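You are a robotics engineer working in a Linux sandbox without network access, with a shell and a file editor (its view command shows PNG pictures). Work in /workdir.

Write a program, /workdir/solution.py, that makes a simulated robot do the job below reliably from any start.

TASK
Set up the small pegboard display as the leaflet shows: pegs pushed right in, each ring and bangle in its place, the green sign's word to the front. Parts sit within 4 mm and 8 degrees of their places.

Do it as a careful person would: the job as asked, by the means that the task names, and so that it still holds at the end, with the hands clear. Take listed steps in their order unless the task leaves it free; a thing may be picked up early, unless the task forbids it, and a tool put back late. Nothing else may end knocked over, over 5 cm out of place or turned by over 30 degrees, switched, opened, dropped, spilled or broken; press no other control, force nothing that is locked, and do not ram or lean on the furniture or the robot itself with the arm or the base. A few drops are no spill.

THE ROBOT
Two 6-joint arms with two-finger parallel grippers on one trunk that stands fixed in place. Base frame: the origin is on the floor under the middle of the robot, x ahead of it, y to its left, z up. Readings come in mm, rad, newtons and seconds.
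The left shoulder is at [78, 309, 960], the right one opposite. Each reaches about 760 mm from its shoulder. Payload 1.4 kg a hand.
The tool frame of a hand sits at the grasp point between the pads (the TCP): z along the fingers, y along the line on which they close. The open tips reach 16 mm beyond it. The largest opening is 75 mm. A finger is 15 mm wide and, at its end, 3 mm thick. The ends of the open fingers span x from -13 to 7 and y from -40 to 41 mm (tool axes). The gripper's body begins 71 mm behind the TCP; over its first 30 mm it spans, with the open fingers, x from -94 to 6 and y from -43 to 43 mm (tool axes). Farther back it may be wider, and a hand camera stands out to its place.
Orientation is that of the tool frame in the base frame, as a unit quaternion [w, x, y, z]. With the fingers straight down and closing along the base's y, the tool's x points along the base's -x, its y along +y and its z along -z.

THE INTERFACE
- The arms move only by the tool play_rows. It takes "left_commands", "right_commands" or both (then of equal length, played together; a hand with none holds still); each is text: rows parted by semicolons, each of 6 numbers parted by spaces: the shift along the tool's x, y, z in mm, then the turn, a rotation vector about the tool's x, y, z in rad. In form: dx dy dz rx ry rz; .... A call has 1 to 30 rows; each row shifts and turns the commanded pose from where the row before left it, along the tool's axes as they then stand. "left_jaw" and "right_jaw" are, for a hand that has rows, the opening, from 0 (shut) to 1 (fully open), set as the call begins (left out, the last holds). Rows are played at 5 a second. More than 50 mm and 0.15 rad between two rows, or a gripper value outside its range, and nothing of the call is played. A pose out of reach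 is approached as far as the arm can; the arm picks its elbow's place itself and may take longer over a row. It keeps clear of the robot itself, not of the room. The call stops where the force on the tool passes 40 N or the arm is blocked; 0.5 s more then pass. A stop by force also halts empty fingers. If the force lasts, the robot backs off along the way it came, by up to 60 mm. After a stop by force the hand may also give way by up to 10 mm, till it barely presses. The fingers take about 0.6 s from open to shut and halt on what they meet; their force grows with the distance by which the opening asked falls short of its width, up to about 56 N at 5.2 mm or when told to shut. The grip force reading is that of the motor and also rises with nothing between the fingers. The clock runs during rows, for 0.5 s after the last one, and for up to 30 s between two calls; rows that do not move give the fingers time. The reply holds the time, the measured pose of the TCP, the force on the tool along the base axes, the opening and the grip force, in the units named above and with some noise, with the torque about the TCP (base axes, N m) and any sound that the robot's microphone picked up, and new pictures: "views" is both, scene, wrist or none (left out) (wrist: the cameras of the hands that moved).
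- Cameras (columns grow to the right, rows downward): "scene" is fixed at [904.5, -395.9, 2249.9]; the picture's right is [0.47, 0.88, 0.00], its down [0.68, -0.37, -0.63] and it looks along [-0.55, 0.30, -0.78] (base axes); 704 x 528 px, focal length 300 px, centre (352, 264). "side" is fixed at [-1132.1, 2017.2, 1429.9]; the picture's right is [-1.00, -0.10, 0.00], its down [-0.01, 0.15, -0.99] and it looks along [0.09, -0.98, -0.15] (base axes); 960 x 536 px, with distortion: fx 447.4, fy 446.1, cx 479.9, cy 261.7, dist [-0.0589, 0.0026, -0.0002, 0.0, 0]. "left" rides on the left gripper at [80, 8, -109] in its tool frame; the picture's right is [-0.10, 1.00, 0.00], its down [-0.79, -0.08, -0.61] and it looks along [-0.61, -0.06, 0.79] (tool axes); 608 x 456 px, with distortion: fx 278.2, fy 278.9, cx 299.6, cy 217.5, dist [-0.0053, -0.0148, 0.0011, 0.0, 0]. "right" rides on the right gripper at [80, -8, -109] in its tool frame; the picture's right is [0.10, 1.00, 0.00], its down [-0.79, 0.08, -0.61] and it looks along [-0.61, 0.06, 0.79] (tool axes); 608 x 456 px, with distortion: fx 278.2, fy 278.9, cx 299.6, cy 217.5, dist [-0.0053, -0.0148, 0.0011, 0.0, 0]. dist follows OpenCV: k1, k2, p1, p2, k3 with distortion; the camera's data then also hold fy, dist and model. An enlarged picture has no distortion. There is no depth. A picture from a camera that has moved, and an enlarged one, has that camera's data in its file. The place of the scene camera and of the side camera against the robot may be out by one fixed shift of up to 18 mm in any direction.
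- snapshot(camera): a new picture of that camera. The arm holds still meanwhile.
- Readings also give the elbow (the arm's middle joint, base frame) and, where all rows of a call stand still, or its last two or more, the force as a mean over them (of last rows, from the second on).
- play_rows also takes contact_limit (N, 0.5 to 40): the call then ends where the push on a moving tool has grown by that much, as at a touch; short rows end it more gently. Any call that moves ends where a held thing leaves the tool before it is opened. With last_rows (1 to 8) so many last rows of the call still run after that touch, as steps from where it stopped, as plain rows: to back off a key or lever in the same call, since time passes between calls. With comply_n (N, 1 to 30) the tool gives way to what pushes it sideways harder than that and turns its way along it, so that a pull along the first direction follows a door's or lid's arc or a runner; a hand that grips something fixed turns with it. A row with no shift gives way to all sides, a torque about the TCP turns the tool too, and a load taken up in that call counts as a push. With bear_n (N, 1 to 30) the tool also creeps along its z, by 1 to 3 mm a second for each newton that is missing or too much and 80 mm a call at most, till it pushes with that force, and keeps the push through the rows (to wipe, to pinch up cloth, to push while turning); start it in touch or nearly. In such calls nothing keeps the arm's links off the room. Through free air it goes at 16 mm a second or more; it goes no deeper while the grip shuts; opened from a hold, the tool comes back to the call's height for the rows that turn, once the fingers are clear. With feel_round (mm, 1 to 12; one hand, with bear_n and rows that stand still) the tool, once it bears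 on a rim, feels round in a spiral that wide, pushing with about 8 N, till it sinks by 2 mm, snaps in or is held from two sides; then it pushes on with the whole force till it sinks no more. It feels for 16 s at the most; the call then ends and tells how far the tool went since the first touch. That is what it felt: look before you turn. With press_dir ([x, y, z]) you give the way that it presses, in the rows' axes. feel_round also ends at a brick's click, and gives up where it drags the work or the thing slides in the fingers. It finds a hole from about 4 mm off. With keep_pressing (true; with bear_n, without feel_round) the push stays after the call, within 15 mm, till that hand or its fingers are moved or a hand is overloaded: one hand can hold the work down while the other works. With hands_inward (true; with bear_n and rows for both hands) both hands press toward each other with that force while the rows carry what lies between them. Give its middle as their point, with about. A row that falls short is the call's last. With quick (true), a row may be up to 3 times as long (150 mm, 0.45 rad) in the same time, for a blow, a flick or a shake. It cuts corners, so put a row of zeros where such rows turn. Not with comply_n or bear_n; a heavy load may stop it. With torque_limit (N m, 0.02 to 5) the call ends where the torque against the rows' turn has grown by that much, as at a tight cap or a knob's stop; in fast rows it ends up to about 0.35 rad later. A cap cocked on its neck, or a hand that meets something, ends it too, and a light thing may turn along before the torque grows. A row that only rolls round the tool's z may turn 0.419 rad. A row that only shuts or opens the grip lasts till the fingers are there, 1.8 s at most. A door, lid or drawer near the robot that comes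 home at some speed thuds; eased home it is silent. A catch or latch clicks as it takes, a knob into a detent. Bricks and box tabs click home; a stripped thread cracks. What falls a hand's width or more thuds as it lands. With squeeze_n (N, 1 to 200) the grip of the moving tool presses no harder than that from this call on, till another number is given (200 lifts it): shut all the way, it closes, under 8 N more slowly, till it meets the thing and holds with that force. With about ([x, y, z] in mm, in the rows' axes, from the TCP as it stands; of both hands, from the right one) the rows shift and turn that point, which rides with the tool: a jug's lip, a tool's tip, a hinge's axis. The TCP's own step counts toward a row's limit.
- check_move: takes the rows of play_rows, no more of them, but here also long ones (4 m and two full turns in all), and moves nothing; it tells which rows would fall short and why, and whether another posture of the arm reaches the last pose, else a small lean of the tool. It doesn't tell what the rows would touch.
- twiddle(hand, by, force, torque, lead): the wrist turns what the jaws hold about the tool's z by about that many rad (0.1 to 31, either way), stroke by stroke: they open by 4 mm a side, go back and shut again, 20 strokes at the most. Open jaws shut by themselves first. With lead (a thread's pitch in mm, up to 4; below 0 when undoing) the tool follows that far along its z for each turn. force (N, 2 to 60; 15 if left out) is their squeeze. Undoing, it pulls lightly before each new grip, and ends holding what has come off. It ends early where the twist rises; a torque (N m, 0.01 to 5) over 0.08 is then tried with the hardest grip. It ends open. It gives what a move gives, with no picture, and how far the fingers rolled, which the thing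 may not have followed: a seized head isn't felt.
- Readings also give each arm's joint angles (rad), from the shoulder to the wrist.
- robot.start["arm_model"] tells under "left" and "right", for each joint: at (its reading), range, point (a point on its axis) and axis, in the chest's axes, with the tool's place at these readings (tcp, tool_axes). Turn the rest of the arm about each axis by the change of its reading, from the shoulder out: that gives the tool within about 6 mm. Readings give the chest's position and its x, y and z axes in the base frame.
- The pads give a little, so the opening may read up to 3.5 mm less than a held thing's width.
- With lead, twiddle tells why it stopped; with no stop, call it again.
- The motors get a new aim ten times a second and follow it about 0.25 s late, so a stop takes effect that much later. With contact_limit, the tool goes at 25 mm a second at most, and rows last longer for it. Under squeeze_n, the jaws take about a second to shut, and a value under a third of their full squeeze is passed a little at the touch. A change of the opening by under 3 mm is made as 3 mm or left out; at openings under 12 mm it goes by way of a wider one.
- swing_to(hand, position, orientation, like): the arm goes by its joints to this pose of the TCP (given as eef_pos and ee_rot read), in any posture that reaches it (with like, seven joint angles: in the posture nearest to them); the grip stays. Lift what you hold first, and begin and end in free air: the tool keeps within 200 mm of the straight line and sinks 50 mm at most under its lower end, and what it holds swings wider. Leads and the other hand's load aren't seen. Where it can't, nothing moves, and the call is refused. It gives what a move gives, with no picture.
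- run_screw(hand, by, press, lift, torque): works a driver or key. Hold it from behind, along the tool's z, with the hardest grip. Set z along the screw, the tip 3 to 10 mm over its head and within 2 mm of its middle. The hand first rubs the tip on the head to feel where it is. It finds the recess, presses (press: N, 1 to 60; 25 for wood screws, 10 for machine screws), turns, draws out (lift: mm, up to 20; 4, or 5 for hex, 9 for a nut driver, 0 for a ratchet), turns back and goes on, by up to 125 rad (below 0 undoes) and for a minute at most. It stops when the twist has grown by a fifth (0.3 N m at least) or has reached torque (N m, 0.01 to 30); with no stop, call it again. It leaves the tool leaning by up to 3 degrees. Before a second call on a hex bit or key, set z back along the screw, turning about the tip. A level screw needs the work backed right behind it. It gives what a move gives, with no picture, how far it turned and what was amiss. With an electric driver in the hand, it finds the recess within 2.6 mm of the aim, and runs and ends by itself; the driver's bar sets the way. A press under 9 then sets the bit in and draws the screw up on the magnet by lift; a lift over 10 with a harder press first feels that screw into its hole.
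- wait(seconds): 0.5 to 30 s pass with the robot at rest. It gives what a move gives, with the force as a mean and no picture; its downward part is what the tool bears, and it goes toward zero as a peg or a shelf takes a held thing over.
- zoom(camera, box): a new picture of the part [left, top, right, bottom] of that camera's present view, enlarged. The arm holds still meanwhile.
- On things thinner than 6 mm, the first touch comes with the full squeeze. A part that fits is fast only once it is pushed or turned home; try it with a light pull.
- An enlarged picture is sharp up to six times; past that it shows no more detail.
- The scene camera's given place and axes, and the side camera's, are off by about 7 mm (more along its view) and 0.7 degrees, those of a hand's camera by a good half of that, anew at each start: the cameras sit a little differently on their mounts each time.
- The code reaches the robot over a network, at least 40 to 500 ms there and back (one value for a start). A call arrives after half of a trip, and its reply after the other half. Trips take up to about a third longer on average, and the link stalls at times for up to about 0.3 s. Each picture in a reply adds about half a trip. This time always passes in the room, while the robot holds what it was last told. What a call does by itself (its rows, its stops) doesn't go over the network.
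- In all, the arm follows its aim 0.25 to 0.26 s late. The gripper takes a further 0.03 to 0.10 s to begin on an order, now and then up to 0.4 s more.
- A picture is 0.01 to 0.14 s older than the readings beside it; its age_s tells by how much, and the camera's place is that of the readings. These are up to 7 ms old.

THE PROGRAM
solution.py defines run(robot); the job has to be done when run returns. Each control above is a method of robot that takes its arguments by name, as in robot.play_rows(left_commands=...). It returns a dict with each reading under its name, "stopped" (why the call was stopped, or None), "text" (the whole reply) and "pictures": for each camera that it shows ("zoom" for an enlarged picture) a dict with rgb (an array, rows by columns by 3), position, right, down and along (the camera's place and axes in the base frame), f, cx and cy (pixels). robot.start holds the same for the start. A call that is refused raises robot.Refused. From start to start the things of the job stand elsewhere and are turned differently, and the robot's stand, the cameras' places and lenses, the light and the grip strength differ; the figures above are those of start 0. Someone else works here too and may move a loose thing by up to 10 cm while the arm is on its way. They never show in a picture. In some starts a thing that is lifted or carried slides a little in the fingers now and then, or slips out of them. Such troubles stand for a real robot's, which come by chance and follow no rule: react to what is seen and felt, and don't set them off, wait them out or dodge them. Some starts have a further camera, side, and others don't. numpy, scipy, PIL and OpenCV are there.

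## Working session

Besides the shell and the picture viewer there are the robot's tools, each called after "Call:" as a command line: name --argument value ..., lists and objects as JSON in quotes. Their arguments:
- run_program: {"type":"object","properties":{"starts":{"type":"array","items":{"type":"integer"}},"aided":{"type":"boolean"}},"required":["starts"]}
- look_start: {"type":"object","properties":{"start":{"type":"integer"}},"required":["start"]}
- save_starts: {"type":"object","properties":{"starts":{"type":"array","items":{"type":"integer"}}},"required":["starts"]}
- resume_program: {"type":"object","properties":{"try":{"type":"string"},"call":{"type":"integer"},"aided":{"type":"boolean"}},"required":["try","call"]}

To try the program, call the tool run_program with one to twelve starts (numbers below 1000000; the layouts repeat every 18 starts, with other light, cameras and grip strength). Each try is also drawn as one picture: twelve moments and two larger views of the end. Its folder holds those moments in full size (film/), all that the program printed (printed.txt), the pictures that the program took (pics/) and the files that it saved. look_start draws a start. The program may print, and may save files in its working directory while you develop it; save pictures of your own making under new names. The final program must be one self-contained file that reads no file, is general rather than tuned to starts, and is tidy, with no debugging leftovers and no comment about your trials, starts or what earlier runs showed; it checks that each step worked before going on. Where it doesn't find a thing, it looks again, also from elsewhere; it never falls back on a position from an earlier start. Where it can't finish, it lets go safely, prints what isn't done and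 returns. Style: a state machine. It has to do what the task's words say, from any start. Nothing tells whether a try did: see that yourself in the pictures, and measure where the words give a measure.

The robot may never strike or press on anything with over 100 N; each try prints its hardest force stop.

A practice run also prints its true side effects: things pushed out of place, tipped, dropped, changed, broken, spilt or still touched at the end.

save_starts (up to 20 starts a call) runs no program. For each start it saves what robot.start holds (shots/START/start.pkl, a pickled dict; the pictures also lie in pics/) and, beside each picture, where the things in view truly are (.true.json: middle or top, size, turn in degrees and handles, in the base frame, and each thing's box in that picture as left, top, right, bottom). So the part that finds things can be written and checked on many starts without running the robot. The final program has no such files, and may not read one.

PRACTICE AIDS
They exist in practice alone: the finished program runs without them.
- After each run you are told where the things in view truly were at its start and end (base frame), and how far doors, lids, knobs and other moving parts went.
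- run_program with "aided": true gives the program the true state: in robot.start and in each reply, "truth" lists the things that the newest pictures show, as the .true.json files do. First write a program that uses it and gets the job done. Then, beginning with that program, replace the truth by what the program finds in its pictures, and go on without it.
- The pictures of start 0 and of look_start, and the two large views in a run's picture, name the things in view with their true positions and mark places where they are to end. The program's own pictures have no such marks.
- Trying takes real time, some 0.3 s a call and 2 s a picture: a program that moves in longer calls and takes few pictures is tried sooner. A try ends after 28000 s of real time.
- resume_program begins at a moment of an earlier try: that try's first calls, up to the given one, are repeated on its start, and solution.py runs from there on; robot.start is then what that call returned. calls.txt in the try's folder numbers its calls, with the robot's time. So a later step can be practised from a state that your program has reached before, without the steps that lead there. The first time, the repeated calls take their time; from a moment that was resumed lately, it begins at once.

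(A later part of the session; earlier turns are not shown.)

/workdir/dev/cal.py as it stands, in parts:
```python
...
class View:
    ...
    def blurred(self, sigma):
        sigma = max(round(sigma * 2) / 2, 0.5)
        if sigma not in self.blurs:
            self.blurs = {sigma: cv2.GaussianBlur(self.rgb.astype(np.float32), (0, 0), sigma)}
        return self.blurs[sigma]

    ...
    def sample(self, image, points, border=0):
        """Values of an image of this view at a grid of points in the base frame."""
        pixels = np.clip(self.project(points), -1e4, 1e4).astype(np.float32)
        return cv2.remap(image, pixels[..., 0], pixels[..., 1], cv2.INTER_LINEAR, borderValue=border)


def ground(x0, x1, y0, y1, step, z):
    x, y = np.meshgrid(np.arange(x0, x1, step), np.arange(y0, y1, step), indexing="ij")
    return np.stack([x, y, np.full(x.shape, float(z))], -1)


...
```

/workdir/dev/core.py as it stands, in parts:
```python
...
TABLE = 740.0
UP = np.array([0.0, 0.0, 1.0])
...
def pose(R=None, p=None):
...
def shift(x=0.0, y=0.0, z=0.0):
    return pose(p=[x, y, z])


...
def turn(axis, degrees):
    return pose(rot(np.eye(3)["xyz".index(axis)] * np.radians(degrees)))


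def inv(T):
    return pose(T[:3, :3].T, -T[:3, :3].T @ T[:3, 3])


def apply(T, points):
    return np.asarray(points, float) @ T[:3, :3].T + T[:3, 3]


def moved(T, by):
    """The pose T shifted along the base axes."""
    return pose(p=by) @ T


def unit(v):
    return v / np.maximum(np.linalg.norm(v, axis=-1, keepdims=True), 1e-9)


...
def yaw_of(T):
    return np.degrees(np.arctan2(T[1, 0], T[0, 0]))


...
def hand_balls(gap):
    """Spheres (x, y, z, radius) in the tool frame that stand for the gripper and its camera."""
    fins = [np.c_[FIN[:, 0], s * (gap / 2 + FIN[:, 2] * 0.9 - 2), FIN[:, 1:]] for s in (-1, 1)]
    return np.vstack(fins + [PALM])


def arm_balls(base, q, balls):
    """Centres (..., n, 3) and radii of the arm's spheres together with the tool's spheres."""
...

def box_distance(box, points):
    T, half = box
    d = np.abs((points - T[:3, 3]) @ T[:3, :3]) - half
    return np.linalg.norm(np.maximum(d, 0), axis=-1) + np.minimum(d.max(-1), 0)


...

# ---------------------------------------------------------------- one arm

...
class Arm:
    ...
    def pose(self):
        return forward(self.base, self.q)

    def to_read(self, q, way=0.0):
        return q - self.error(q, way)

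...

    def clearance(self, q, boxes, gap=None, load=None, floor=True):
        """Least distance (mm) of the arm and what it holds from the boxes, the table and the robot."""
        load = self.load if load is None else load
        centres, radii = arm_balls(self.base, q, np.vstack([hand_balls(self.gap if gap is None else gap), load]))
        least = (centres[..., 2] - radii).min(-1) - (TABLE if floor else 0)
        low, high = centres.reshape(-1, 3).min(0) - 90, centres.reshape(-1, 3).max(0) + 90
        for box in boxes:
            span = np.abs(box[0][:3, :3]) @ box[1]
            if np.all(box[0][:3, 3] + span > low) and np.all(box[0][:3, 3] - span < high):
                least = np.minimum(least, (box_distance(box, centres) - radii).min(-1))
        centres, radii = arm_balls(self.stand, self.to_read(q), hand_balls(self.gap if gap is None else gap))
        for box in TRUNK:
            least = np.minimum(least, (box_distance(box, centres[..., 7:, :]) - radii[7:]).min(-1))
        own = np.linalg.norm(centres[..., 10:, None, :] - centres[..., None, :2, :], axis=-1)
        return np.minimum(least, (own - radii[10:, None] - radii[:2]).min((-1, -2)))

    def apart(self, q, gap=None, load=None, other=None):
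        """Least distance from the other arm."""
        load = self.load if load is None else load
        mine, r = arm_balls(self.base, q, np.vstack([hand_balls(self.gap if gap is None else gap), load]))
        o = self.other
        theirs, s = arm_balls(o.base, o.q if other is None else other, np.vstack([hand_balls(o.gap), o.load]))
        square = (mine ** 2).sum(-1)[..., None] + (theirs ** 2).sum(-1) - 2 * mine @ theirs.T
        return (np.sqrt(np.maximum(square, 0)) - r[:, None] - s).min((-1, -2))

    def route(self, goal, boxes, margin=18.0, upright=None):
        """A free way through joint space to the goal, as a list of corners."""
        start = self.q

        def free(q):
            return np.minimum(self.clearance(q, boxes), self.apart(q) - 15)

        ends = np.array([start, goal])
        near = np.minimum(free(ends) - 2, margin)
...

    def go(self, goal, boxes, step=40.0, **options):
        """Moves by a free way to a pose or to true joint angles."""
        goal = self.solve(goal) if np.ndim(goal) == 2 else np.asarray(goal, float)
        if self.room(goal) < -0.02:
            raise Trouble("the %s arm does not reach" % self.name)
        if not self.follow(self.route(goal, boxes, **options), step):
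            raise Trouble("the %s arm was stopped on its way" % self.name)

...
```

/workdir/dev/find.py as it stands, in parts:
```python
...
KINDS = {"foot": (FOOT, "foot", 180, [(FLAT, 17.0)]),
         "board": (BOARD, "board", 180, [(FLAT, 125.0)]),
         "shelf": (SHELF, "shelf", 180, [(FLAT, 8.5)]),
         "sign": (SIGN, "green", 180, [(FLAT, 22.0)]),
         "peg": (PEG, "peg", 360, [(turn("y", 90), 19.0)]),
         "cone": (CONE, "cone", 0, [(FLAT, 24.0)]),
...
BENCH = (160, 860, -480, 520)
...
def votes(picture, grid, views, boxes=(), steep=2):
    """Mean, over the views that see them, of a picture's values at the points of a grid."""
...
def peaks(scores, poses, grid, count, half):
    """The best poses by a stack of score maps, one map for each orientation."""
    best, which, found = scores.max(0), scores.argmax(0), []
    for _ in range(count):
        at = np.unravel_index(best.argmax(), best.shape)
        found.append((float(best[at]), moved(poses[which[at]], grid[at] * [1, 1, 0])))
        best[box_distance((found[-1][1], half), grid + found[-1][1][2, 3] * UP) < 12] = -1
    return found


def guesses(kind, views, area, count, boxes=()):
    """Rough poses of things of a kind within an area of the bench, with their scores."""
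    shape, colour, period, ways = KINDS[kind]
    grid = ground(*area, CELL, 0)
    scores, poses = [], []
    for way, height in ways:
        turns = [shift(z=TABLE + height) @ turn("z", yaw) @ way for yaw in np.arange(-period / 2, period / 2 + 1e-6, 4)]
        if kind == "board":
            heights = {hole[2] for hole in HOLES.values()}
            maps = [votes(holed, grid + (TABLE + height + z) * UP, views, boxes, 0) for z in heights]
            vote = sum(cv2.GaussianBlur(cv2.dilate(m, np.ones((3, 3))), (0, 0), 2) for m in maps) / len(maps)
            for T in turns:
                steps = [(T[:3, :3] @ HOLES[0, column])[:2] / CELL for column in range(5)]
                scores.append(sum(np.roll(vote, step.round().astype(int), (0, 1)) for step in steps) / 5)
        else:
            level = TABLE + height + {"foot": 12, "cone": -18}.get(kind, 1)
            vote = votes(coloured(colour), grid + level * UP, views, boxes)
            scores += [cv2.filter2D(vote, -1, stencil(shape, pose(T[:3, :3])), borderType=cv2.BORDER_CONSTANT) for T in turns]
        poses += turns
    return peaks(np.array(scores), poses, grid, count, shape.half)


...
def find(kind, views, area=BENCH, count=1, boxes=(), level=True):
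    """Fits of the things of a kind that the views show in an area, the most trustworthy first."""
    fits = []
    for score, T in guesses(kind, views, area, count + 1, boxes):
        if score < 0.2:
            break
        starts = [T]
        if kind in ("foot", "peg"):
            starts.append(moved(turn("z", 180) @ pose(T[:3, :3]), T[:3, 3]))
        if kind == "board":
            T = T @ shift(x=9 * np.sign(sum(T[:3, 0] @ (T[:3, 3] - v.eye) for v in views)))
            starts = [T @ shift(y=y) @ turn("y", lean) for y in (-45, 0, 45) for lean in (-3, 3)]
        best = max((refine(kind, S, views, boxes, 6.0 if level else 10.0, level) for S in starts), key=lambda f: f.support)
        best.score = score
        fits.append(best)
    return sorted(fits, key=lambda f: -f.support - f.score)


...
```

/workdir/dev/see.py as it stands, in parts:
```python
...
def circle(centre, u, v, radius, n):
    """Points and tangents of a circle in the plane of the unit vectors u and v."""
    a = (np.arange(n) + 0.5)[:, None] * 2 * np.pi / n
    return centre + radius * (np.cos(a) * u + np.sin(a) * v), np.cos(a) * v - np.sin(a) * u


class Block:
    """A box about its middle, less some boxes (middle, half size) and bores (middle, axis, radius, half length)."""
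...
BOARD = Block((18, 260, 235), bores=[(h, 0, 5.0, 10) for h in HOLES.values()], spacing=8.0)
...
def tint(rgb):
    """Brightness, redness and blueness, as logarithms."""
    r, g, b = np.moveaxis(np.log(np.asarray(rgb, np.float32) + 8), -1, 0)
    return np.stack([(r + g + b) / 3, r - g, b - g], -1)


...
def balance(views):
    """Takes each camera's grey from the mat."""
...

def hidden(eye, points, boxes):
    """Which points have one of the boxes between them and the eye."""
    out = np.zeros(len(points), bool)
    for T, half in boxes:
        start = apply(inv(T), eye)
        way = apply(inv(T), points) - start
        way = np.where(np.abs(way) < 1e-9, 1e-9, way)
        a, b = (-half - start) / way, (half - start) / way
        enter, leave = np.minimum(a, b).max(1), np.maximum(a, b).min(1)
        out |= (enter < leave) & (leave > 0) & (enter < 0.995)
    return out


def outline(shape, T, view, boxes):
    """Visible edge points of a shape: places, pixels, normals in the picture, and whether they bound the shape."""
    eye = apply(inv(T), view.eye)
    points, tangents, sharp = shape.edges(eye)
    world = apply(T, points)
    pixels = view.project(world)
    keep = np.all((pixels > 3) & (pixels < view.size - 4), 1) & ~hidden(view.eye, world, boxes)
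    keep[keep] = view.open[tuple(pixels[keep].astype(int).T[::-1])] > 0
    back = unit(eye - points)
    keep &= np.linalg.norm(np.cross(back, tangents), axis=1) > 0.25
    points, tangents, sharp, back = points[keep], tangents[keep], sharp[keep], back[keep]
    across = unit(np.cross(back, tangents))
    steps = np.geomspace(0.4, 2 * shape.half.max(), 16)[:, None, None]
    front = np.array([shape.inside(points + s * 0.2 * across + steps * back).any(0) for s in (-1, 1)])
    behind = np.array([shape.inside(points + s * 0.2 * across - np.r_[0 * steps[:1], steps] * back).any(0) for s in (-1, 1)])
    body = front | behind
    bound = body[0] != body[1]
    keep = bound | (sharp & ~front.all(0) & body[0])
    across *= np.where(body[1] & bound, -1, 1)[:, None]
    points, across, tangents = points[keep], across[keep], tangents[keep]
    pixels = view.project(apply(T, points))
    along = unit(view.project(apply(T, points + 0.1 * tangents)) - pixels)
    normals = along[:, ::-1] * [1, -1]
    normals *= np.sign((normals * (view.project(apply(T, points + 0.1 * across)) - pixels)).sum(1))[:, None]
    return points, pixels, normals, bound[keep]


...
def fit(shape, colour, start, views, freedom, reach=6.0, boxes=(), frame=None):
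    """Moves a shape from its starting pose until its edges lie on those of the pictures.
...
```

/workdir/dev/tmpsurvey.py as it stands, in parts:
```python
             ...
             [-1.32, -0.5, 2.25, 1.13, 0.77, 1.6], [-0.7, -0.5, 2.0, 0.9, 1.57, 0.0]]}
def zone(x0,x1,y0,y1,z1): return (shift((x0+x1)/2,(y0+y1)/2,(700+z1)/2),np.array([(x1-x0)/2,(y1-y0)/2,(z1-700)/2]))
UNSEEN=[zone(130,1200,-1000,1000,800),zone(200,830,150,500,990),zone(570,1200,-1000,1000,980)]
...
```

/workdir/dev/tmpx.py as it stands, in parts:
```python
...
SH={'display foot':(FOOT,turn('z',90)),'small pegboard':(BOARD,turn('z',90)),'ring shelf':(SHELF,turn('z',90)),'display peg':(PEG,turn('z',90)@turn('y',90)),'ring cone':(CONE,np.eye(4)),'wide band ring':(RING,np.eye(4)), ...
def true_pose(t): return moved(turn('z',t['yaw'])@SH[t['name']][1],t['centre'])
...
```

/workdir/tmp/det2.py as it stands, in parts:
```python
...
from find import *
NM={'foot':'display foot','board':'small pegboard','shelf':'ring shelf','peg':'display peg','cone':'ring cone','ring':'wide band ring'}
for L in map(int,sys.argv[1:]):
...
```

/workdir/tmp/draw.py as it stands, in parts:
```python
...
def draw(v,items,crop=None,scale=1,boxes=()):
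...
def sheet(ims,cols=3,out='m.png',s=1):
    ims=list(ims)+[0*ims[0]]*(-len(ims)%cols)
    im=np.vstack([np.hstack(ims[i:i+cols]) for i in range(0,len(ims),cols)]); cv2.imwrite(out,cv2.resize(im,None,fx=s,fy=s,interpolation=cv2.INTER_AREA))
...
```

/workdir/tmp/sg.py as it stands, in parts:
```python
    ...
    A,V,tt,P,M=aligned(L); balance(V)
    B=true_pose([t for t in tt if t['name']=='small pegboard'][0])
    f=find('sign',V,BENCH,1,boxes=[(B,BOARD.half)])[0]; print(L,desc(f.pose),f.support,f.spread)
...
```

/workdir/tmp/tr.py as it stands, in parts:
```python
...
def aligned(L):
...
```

View /workdir/tmp/m.png

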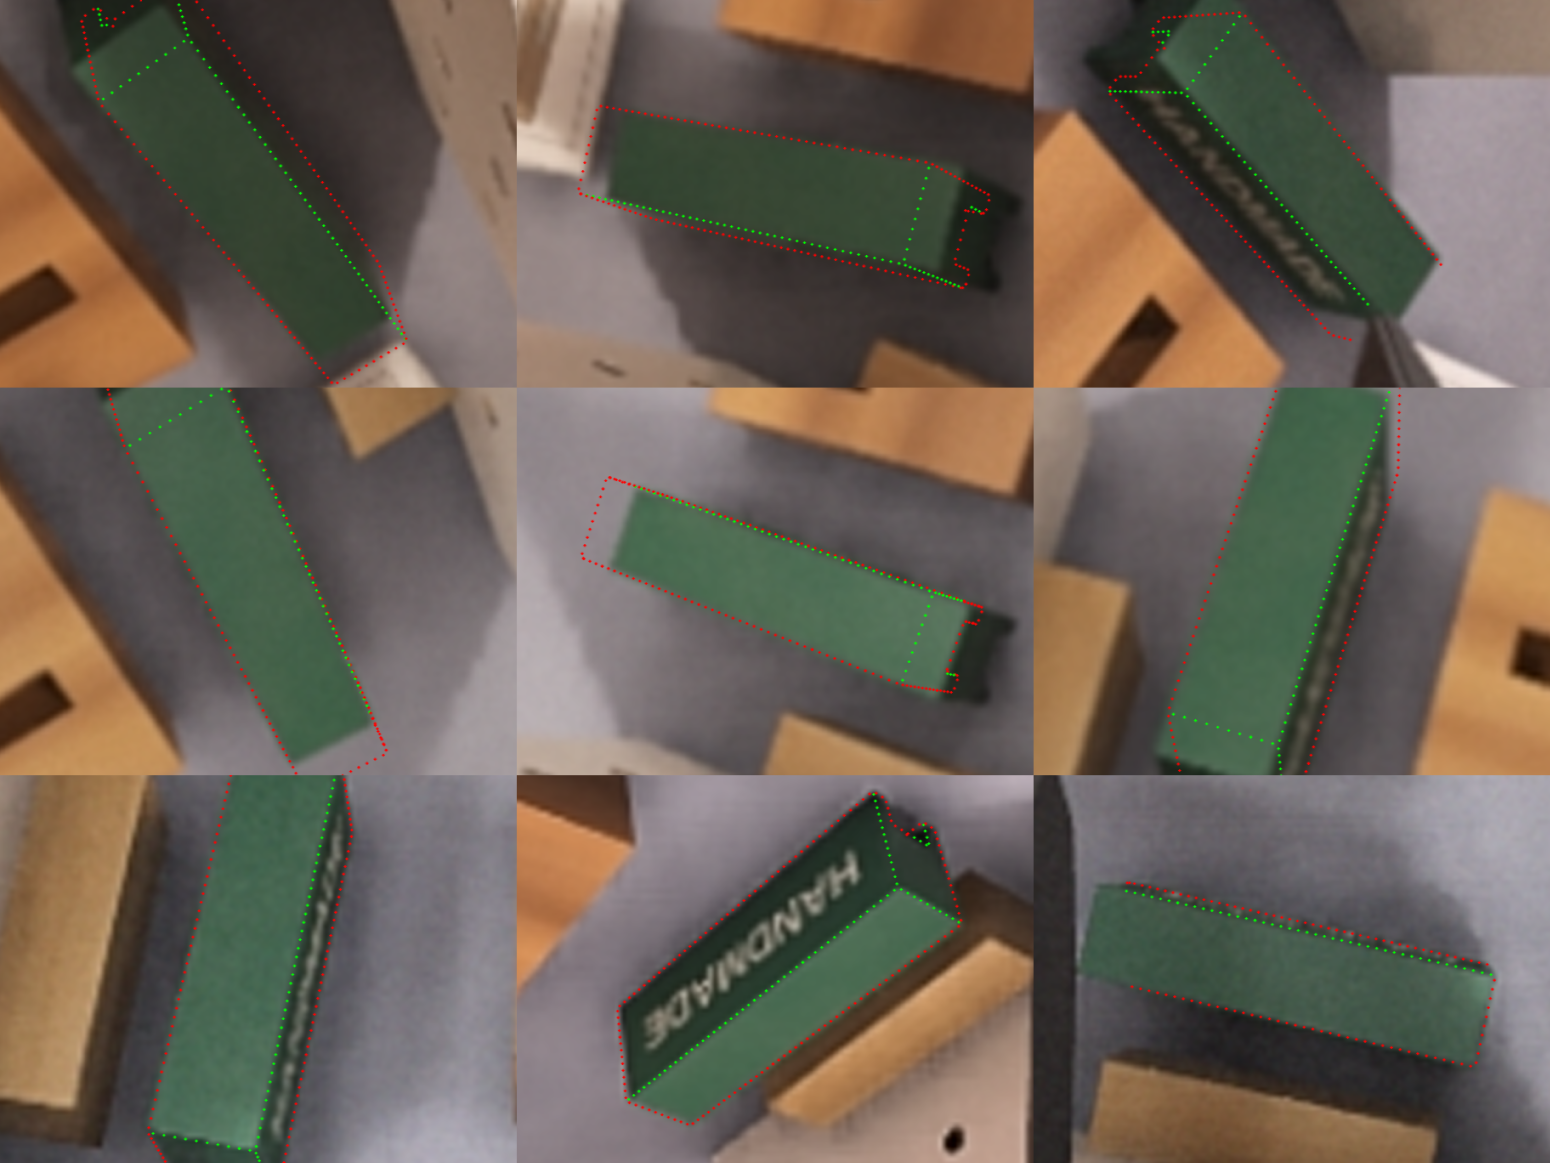

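```bash
cd /workdir/dev; python - <<'EOF'
s=open('find.py').read()
s=s.replace('''{"foot": 12, "cone": -18}''','''{"foot": 12, "sign": 16, "cone": -18}''')
s=s.replace('''        if kind == "board":
            T = T @ shift(x=9''','''        if kind in ("sign", "shelf"):
            starts += [T @ shift(y=y) for y in (-10, 10)]
        if kind == "board":
            T = T @ shift(x=9''')
open('find.py','w').write(s)
EOF
cd ../tmp; cat > cl.py <<'EOF'
from tr import *
from find import *
ims=[]
def matlike(v):
    t=tint(v.blurred(1.0))-v.arm.grey
    return ((np.hypot(t[...,1],t[...,2])<0.075)&(t[...,0]<0.22)).astype(np.float32)
for L in map(int,sys.argv[1:]):
    A,V,tt,P,M=aligned(L); balance(V)
    bx=[(true_pose(t),SH[t['name']][0].half) for t in tt if t['name'] in('small pegboard','display foot')]
    g=ground(140,940,-520,600,2,740); m=votes(matlike,g,V,bx)
    im=cv2.cvtColor((m*160).astype(np.uint8),cv2.COLOR_GRAY2BGR)
    for p in P[np.argsort(P[:,2])]:
        h=p[2]-740
        if h>12: cv2.circle(im,(int((p[1]+520)/2),int((p[0]-140)/2)),2,cv2.applyColorMap(np.uint8([[min(255,h*1.7)]]),cv2.COLORMAP_JET)[0,0].tolist(),-1)
    im=im[::-1,::-1].copy(); cv2.putText(im,str(L),(4,394),0,.5,(0,255,255)); ims.append(im)
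sheet(ims,3,s=.9)
EOF
python cl.py 0 1 3 7 9 10 13 15 17
```

```text
(no output)
```

View /workdir/tmp/m.png

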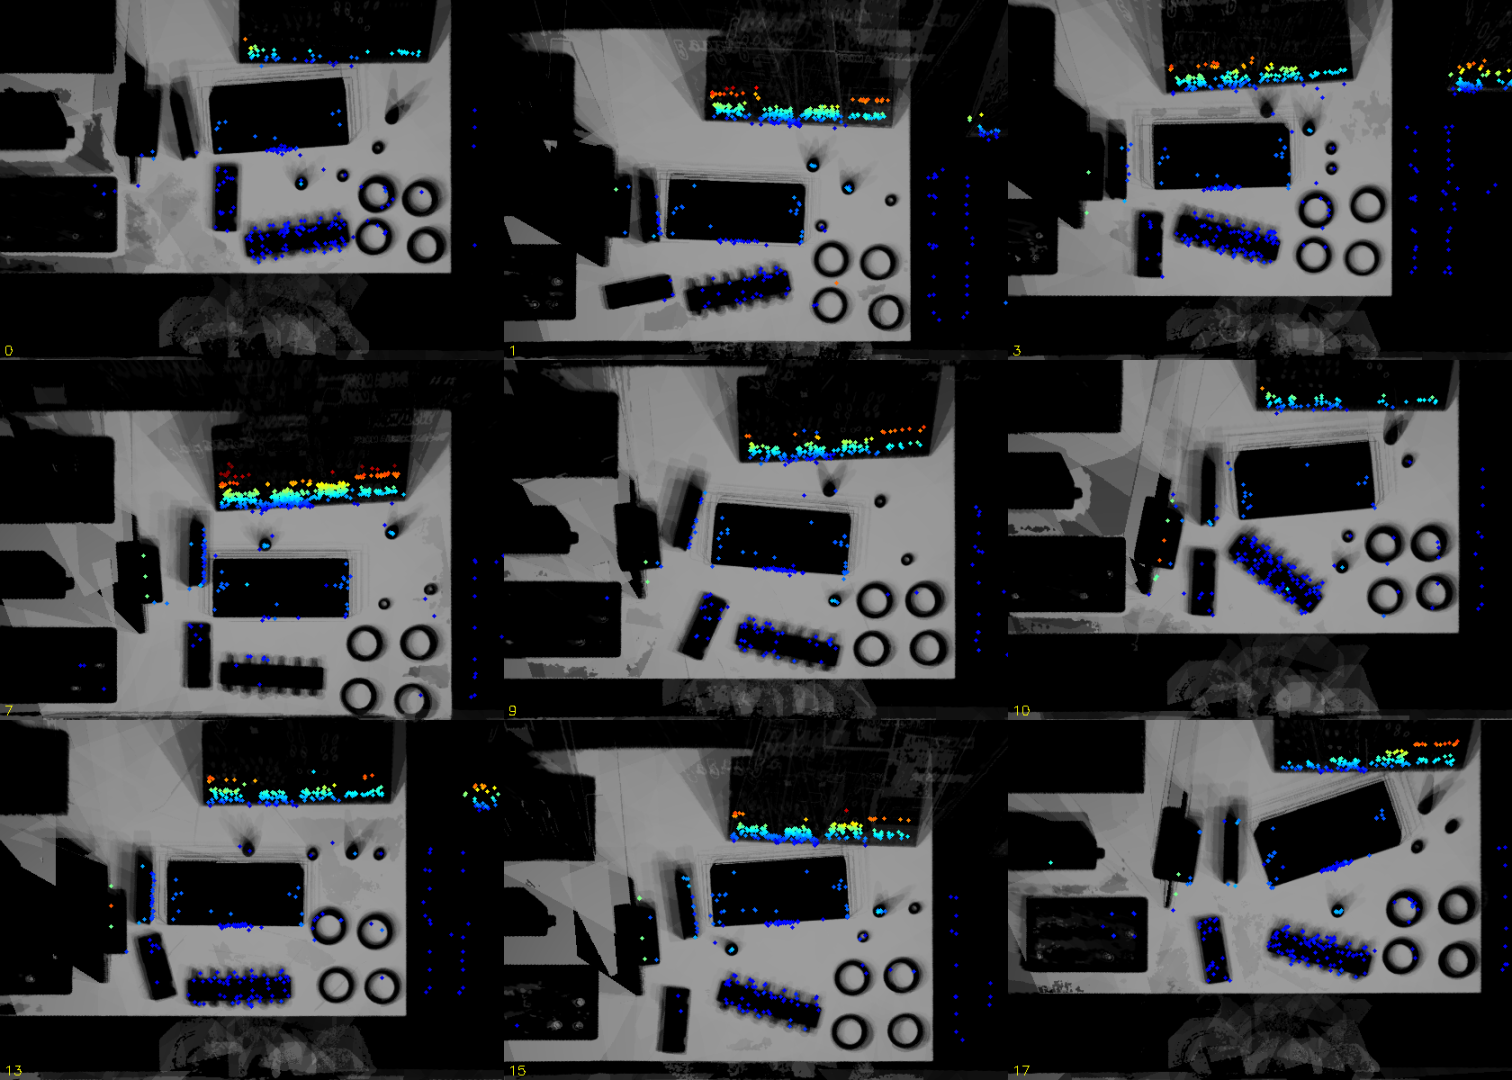

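```bash
cd /workdir/tmp
grep -n "hand(\|pitch\|line(\|grip" exp_board.py | head -20; cat > rk.py <<'EOF'
from tr import *
from find import *
ims=[]
for L in (7,0,10):
    A,V,tt,P,M=aligned(L); balance(V)
    B=true_pose([t for t in tt if t['name']=='small pegboard'][0]); best=[]
    R0=moved(turn('z',yaw_of(B)),[B[0,3],B[1,3],740])
    for w in (80,90,100):
      for l in (110,120,130):
        for h in (40,45,50,55):
            S=Block((w,l,h)); f=fit(S,'pine',moved(R0,[0,0,h/2]),V,(4,6,.5,.3,.3,2),6,[(B,BOARD.half)],pose(p=R0[:3,3])); best.append((round(f.support,2),w,l,h,(inv(R0)@f.pose)[:3,3].round(1),S,f.pose))
    best.sort(key=lambda b:-b[0]); print(L,[b[:5] for b in best[:3]])
    S,T=best[0][5:]
    sc=[len(outline(S,T,v,[(B,BOARD.half)])[0])/np.linalg.norm(v.eye-T[:3,3]) for v in V]
    for i in np.argsort(sc)[::-1][[0,2,4]]: ims.append(draw(V[i],[(S,T)],(T[:3,3],90)))
sheet(ims[:6],3,out='m2.png',s=.7)
EOF
python rk.py; python cl.py 4 12 16 5 2 14
```

```text
13:    G=Bd@shift(0,20,117.5-14)@hand(-90,50); print(a.solve(G))
14:    a.grip(60); a.go(moved(G,[0,0,55]),B); a.line(moved(G,[0,0,35])); v=snap(a)
16:    G=Bd@shift(0,20,117.5-14)@hand(-90,50)
17:    a.line(G); print(a.settle(G,tolerance=1.5)); a.grip(0,rows=8); print('gap',a.gap,a.reply['left_gripper_force'])
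20:        a.line(moved(G,[0,0,dz]),step=8,learn=0); a.take(robot.wait(seconds=1)); print(dz,a.pose[:3,3]-G[:3,3],a.force,a.reply['left_wrist_torque'],a.lag*1000,a.gap,tru(robot,'small pegboard'))
22:    a.line(moved(G,[0,0,75]))
24:    a.go(moved(goal,[0,0,60])@inv(H),B,step=25,upright=H[:3,2],margin=8); a.line(moved(goal,[0,0,45])@inv(H))
7 [(0.71, 80, 120, 40, array([-2. ,  0.3, 19.8])), (0.71, 90, 120, 40, array([ 3. ,  0.4, 19.8])), (0.7, 100, 120, 40, array([ 8. ,  0.4, 19.8]))]
0 [(0.64, 80, 110, 40, array([-2.5,  5.9, 20.8])), (0.63, 80, 120, 40, array([-2.4,  3.3, 20.5])), (0.6, 80, 110, 45, array([-2.2,  5.1, 22.8]))]
10 [(0.73, 80, 120, 40, array([-2.5,  1.8, 20. ])), (0.72, 90, 120, 40, array([ 2.5,  1.9, 20. ])), (0.71, 100, 120, 40, array([ 7.5,  2. , 20. ]))]
```

View /workdir/tmp/m2.png

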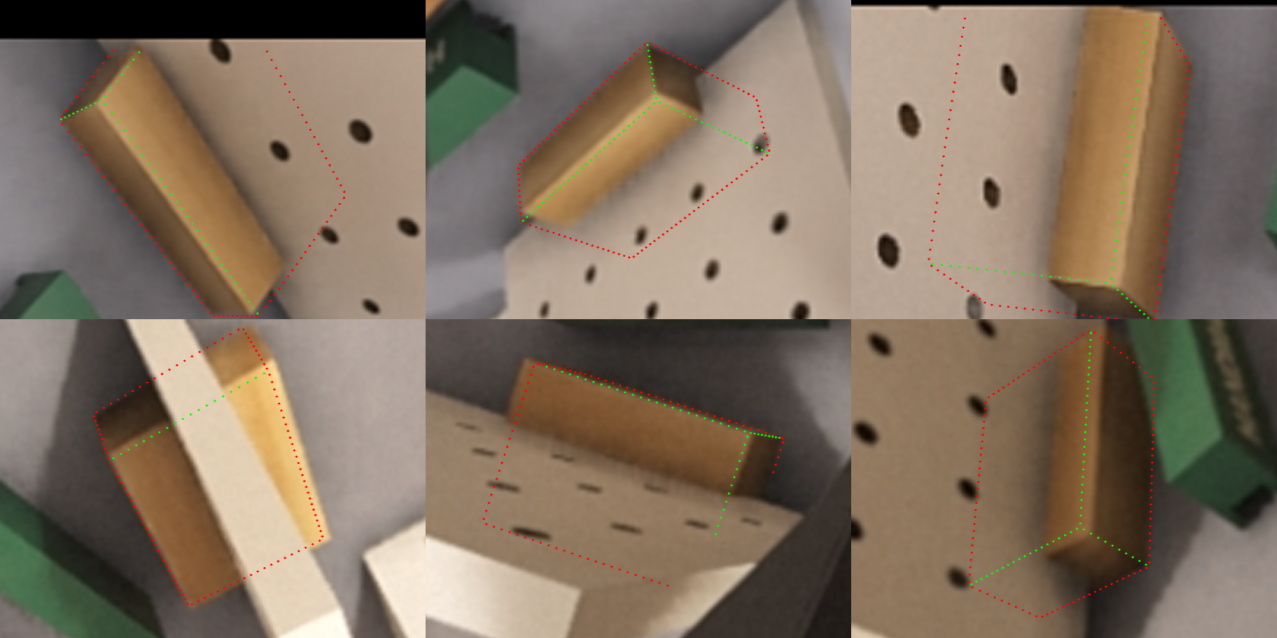

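View /workdir/tmp/m.png

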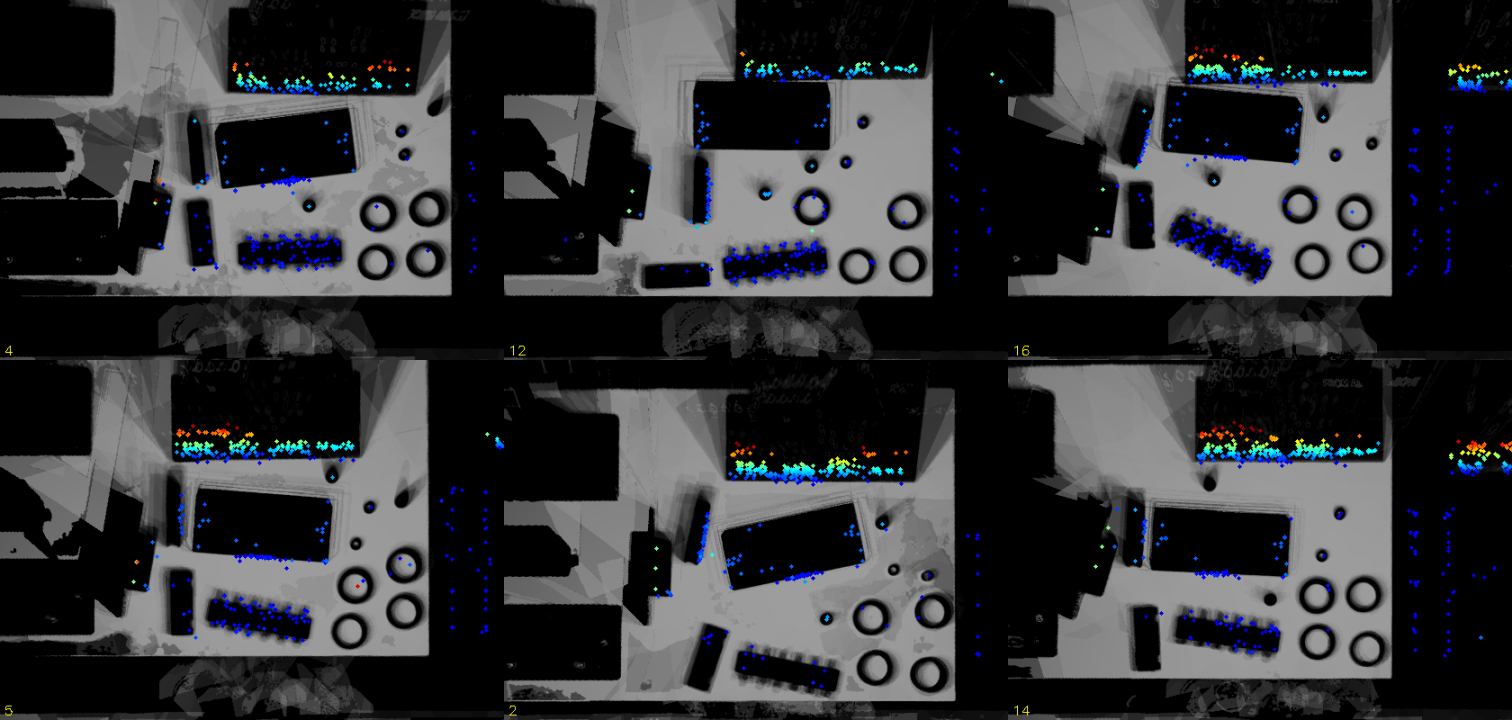

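```bash
cd /workdir; wc -l dev/*.py
sed -n 1,200p dev/find.py | grep -n "^def \|^class "; grep -n "box" dev/core.py dev/see.py dev/find.py | wc -l
```

```text
  142 dev/base.py
  216 dev/cal.py
  490 dev/core.py
  122 dev/find.py
   25 dev/rec.py
  232 dev/see.py
   39 dev/tmplook.py
   17 dev/tmpsurvey.py
   38 dev/tmpx.py
 1321 total
21:def votes(picture, grid, views, boxes=(), steep=2):
33:def coloured(colour):
37:def holed(view):
45:def stencil(shape, T):
55:def peaks(scores, poses, grid, count, half):
65:def guesses(kind, views, area, count, boxes=()):
87:def refine(kind, T, views, boxes=(), reach=6.0, level=True):
97:def find(kind, views, area=BENCH, count=1, boxes=(), level=True):
117:def reframe(M, views):
38
```

```bash
cd /workdir/dev; rm -f base.py; python - <<'EOF'
s=open('core.py').read()
a=s.index('def box_distance'); b=s.index('# ---------------------------------------------------------------- one arm')
s=s[:a]+'''class Box:
    """A solid box, given by the pose of its middle and its half size."""

    def __init__(self, T, half):
        self.pose, self.half = T, np.array(half, float)
        span = np.abs(T[:3, :3]) @ self.half
        self.low, self.high = T[:3, 3] - span, T[:3, 3] + span

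    def beyond(self, local):
        return np.abs(local) - self.half

    def distance(self, points):
        d = self.beyond((points - self.pose[:3, 3]) @ self.pose[:3, :3])
        return np.linalg.norm(np.maximum(d, 0), axis=-1) + np.minimum(d.max(-1), 0)

    def balls(self, radius):
        """Spheres that fill the solid."""
        radius = min(radius, max(self.half))
        ticks = [np.linspace(-1, 1, int(np.ceil(max(h - radius, 0) * 1.6 / radius)) + 1) * max(h - radius, 0)
                 for h in self.half]
        grid = apply(self.pose, np.stack(np.meshgrid(*ticks), -1).reshape(-1, 3))
        return np.c_[grid, np.full(len(grid), radius)][self.distance(grid) < 0]

    def hides(self, eye, points):
        """Which points have the box between them and the eye."""
        start = apply(inv(self.pose), eye)
        way = apply(inv(self.pose), points) - start
        way = np.where(np.abs(way) < 1e-9, 1e-9, way)
        a, b = (-self.half - start) / way, (self.half - start) / way
        enter, leave = np.minimum(a, b).max(1), np.maximum(a, b).min(1)
        return (enter < leave) & (leave > 0) & (enter < 0.995)


class Can(Box):
    """A solid cylinder about z."""

    def beyond(self, local):
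        return np.stack([np.hypot(local[..., 0], local[..., 1]), np.abs(local[..., 2])], -1) - self.half[1:]


def least_distance(centres, radii, solids):
    """Least distance of spheres (..., n) from the solids; only the near ones are looked at."""
    flat = centres.reshape(-1, len(radii), 3)
    low, high = flat.min(0) - radii[:, None] - 30, flat.max(0) + radii[:, None] + 30
    least = np.full(centres.shape[:-2], 30.0)
    for solid in solids:
        near = np.all((solid.high > low) & (solid.low < high), 1)
        if near.any():
            least = np.minimum(least, (solid.distance(centres[..., near, :]) - radii[near]).min(-1))
    return least


TRUNK = [Box(shift(0, 0, 830), (162, 520, 28)), Box(shift(-60, 0, 1200), (55, 70, 330)),
         Box(shift(60, 300, 900), (50, 50, 65)), Box(shift(60, -300, 900), (50, 50, 65))]


'''+s[b:]
a=s.index('    def clearance('); b=s.index('    def apart(')
s=s[:a]+'''    def clearance(self, q, solids, gap=None, load=None):
        """Least distance (mm) of the arm and what it holds from the solids, the table and the robot."""
        balls = hand_balls(self.gap if gap is None else gap)
        centres, radii = arm_balls(self.base, q, np.vstack([balls, self.load if load is None else load]))
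        least = np.minimum((centres[..., 2] - radii).min(-1) - TABLE, least_distance(centres, radii, solids))
        centres, radii = arm_balls(self.stand, self.to_read(q), balls)
        least = np.minimum(least, least_distance(centres[..., 7:, :], radii[7:], TRUNK))
        own = np.linalg.norm(centres[..., 10:, None, :] - centres[..., None, :2, :], axis=-1)
        return np.minimum(least, (own - radii[10:, None] - radii[:2]).min((-1, -2)))

'''+s[b:]
s=s.replace('def route(self, goal, boxes,','def route(self, goal, solids,').replace('self.clearance(q, boxes), self.apart','self.clearance(q, solids), self.apart').replace('def go(self, goal, boxes,','def go(self, goal, solids,').replace('self.route(goal, boxes,','self.route(goal, solids,')
s=s.replace('''def inv(T):
    return pose(T[:3, :3].T, -T[:3, :3].T @ T[:3, 3])''','''def inv(T):
    return np.linalg.inv(T)''')
open('core.py','w').write(s)
s=open('see.py').read()
a=s.index('def hidden('); b=s.index('def outline(')
s=s[:a]+'''def hidden(eye, points, boxes):
    return np.any([box.hides(eye, points) for box in boxes] + [np.zeros(len(points), bool)], 0)


'''+s[b:]
open('see.py','w').write(s)
s=open('find.py').read()
s=s.replace("best[box_distance((found[-1][1], half), grid + found[-1][1][2, 3] * UP) < 12] = -1","best[Box(found[-1][1], half).distance(grid + found[-1][1][2, 3] * UP) < 12] = -1")
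s=s.replace('''    return sorted(fits, key=lambda f: -f.support - f.score)''','''    fits.sort(key=lambda f: -f.support - f.score)
    return [f for n, f in enumerate(fits)
            if all(np.linalg.norm(f.pose[:3, 3] - g.pose[:3, 3]) > shape.half.min() + 8 for g in fits[:n])]''')
s=s.replace('''    fits = []
    for score, T in guesses''','''    shape, fits = KINDS[kind][0], []
    for score, T in guesses''')
open('find.py','w').write(s)
s=open('tmpsurvey.py').read()
s=s.replace("return (shift((x0+x1)/2,(y0+y1)/2,(700+z1)/2),np.array(","return Box(shift((x0+x1)/2,(y0+y1)/2,(700+z1)/2),np.array(")
open('tmpsurvey.py','w').write(s)
EOF
cd ../tmp; cat > wd.py <<'EOF'
from tr import *
from find import *
def lettering(T,views,boxes):
    out=[]
    for side in(-1,1):
        y,z=np.meshgrid(np.arange(-58,59,1.),np.arange(-9,13,1.)); face=apply(T,np.stack([0*y+side*15.75,y,z],-1)); sc=[]
        for v in views:
            d=v.eye-face.mean((0,1)); w=side*(unit(d)@T[:3,0])/np.linalg.norm(d)*v.f[0]
            ok=(v.sample(v.open,face)>250)&~hidden(v.eye,face.reshape(-1,3),boxes).reshape(y.shape)
            if w>.1 and ok.mean()>.6:
                b=tint(v.sample(v.rgb,face))[...,0]; b=cv2.GaussianBlur(b,(0,0),1)-cv2.blur(b,(15,1)); b=cv2.GaussianBlur(b,(0,0),1); sc.append((round(w,2),round(float(b[ok].std()),3)))
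        out.append(sorted(sc)[::-1][:3])
    return out
for L in map(int,sys.argv[1:]):
    A,V,tt,P,M=aligned(L); balance(V)
    bx=[Box(true_pose(t),SH[t['name']][0].half) for t in tt if t['name'] in('small pegboard','display foot')]
    f=find('sign',V,BENCH,1,boxes=bx)[0]; T=f.pose if f.pose[1,0]>0 else f.pose@turn('z',180)
    print(L,T[:2,3].round(),round(yaw_of(T)),round(f.support,2),*[[tuple(map(float,x)) for x in s] for s in lettering(T,V,bx)])
EOF
export OMP_NUM_THREADS=1 OPENBLAS_NUM_THREADS=1; (python wd.py 0 1 2 3 4 5 6 7 8 > c1.txt 2>&1 &) ; python wd.py 9 10 11 12 13 14 15 16 17 > c2.txt 2>&1; sleep 6; cat c1.txt c2.txt
```

```text
0 [651. 193.] 102 0.83 [(0.28, 0.095), (0.22, 0.075), (0.17, 0.113)] [(0.18, 0.018), (0.12, 0.014), (0.1, 0.012)]
1 [468. 275.] 96 0.89 [(0.35, 0.131), (0.34, 0.101), (0.33, 0.112)] []
2 [553. 170.] 78 0.91 [(0.42, 0.123), (0.38, 0.11), (0.37, 0.113)] []
3 [564. 352.] 90 0.95 [(0.35, 0.165), (0.35, 0.108), (0.34, 0.119)] []
4 [595. 162.] 95 0.77 [(0.28, 0.04), (0.22, 0.054), (0.21, 0.037)] [(0.18, 0.007), (0.12, 0.01), (0.1, 0.008)]
5 [591. 213.] 90 0.79 [(0.37, 0.105), (0.32, 0.077), (0.31, 0.093)] []
6 [431. 283.] 92 0.96 [(0.38, 0.194), (0.38, 0.149), (0.35, 0.133)] []
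7 [503. 162.] 89 0.89 [(0.42, 0.141), (0.39, 0.124), (0.38, 0.11)] [(0.18, 0.014), (0.11, 0.013)]
8 [503. 286.] 84 0.82 [(0.37, 0.118), (0.36, 0.123), (0.34, 0.109)] []
9 [584. 191.] 75 0.91 [(0.38, 0.113), (0.3, 0.122), (0.3, 0.113)] []
10 [637. 154.] 89 0.85 [(0.35, 0.085), (0.28, 0.051), (0.23, 0.068)] [(0.14, 0.014)]
11 [493. 213.] 99 0.9 [(0.39, 0.186), (0.34, 0.138), (0.31, 0.15)] [(0.15, 0.01)]
12 [509. 162.] 89 0.95 [(0.42, 0.123), (0.38, 0.104), (0.35, 0.11)] [(0.18, 0.014), (0.11, 0.02)]
13 [552. 278.] 88 0.86 [(0.38, 0.164), (0.34, 0.118), (0.34, 0.109)] []
14 [547. 314.] 87 0.89 [(0.35, 0.103), (0.34, 0.103), (0.28, 0.082)] []
15 [520. 194.] 99 0.92 [(0.37, 0.148), (0.31, 0.121), (0.29, 0.109)] [(0.18, 0.012), (0.11, 0.014)]
16 [632. 309.] 73 0.9 [(0.39, 0.102), (0.36, 0.116), (0.36, 0.108)] []
17 [644. 103.] 89 0.92 [(0.28, 0.11), (0.26, 0.084), (0.2, 0.131)] [(0.18, 0.014), (0.12, 0.013), (0.12, 0.011)]
```

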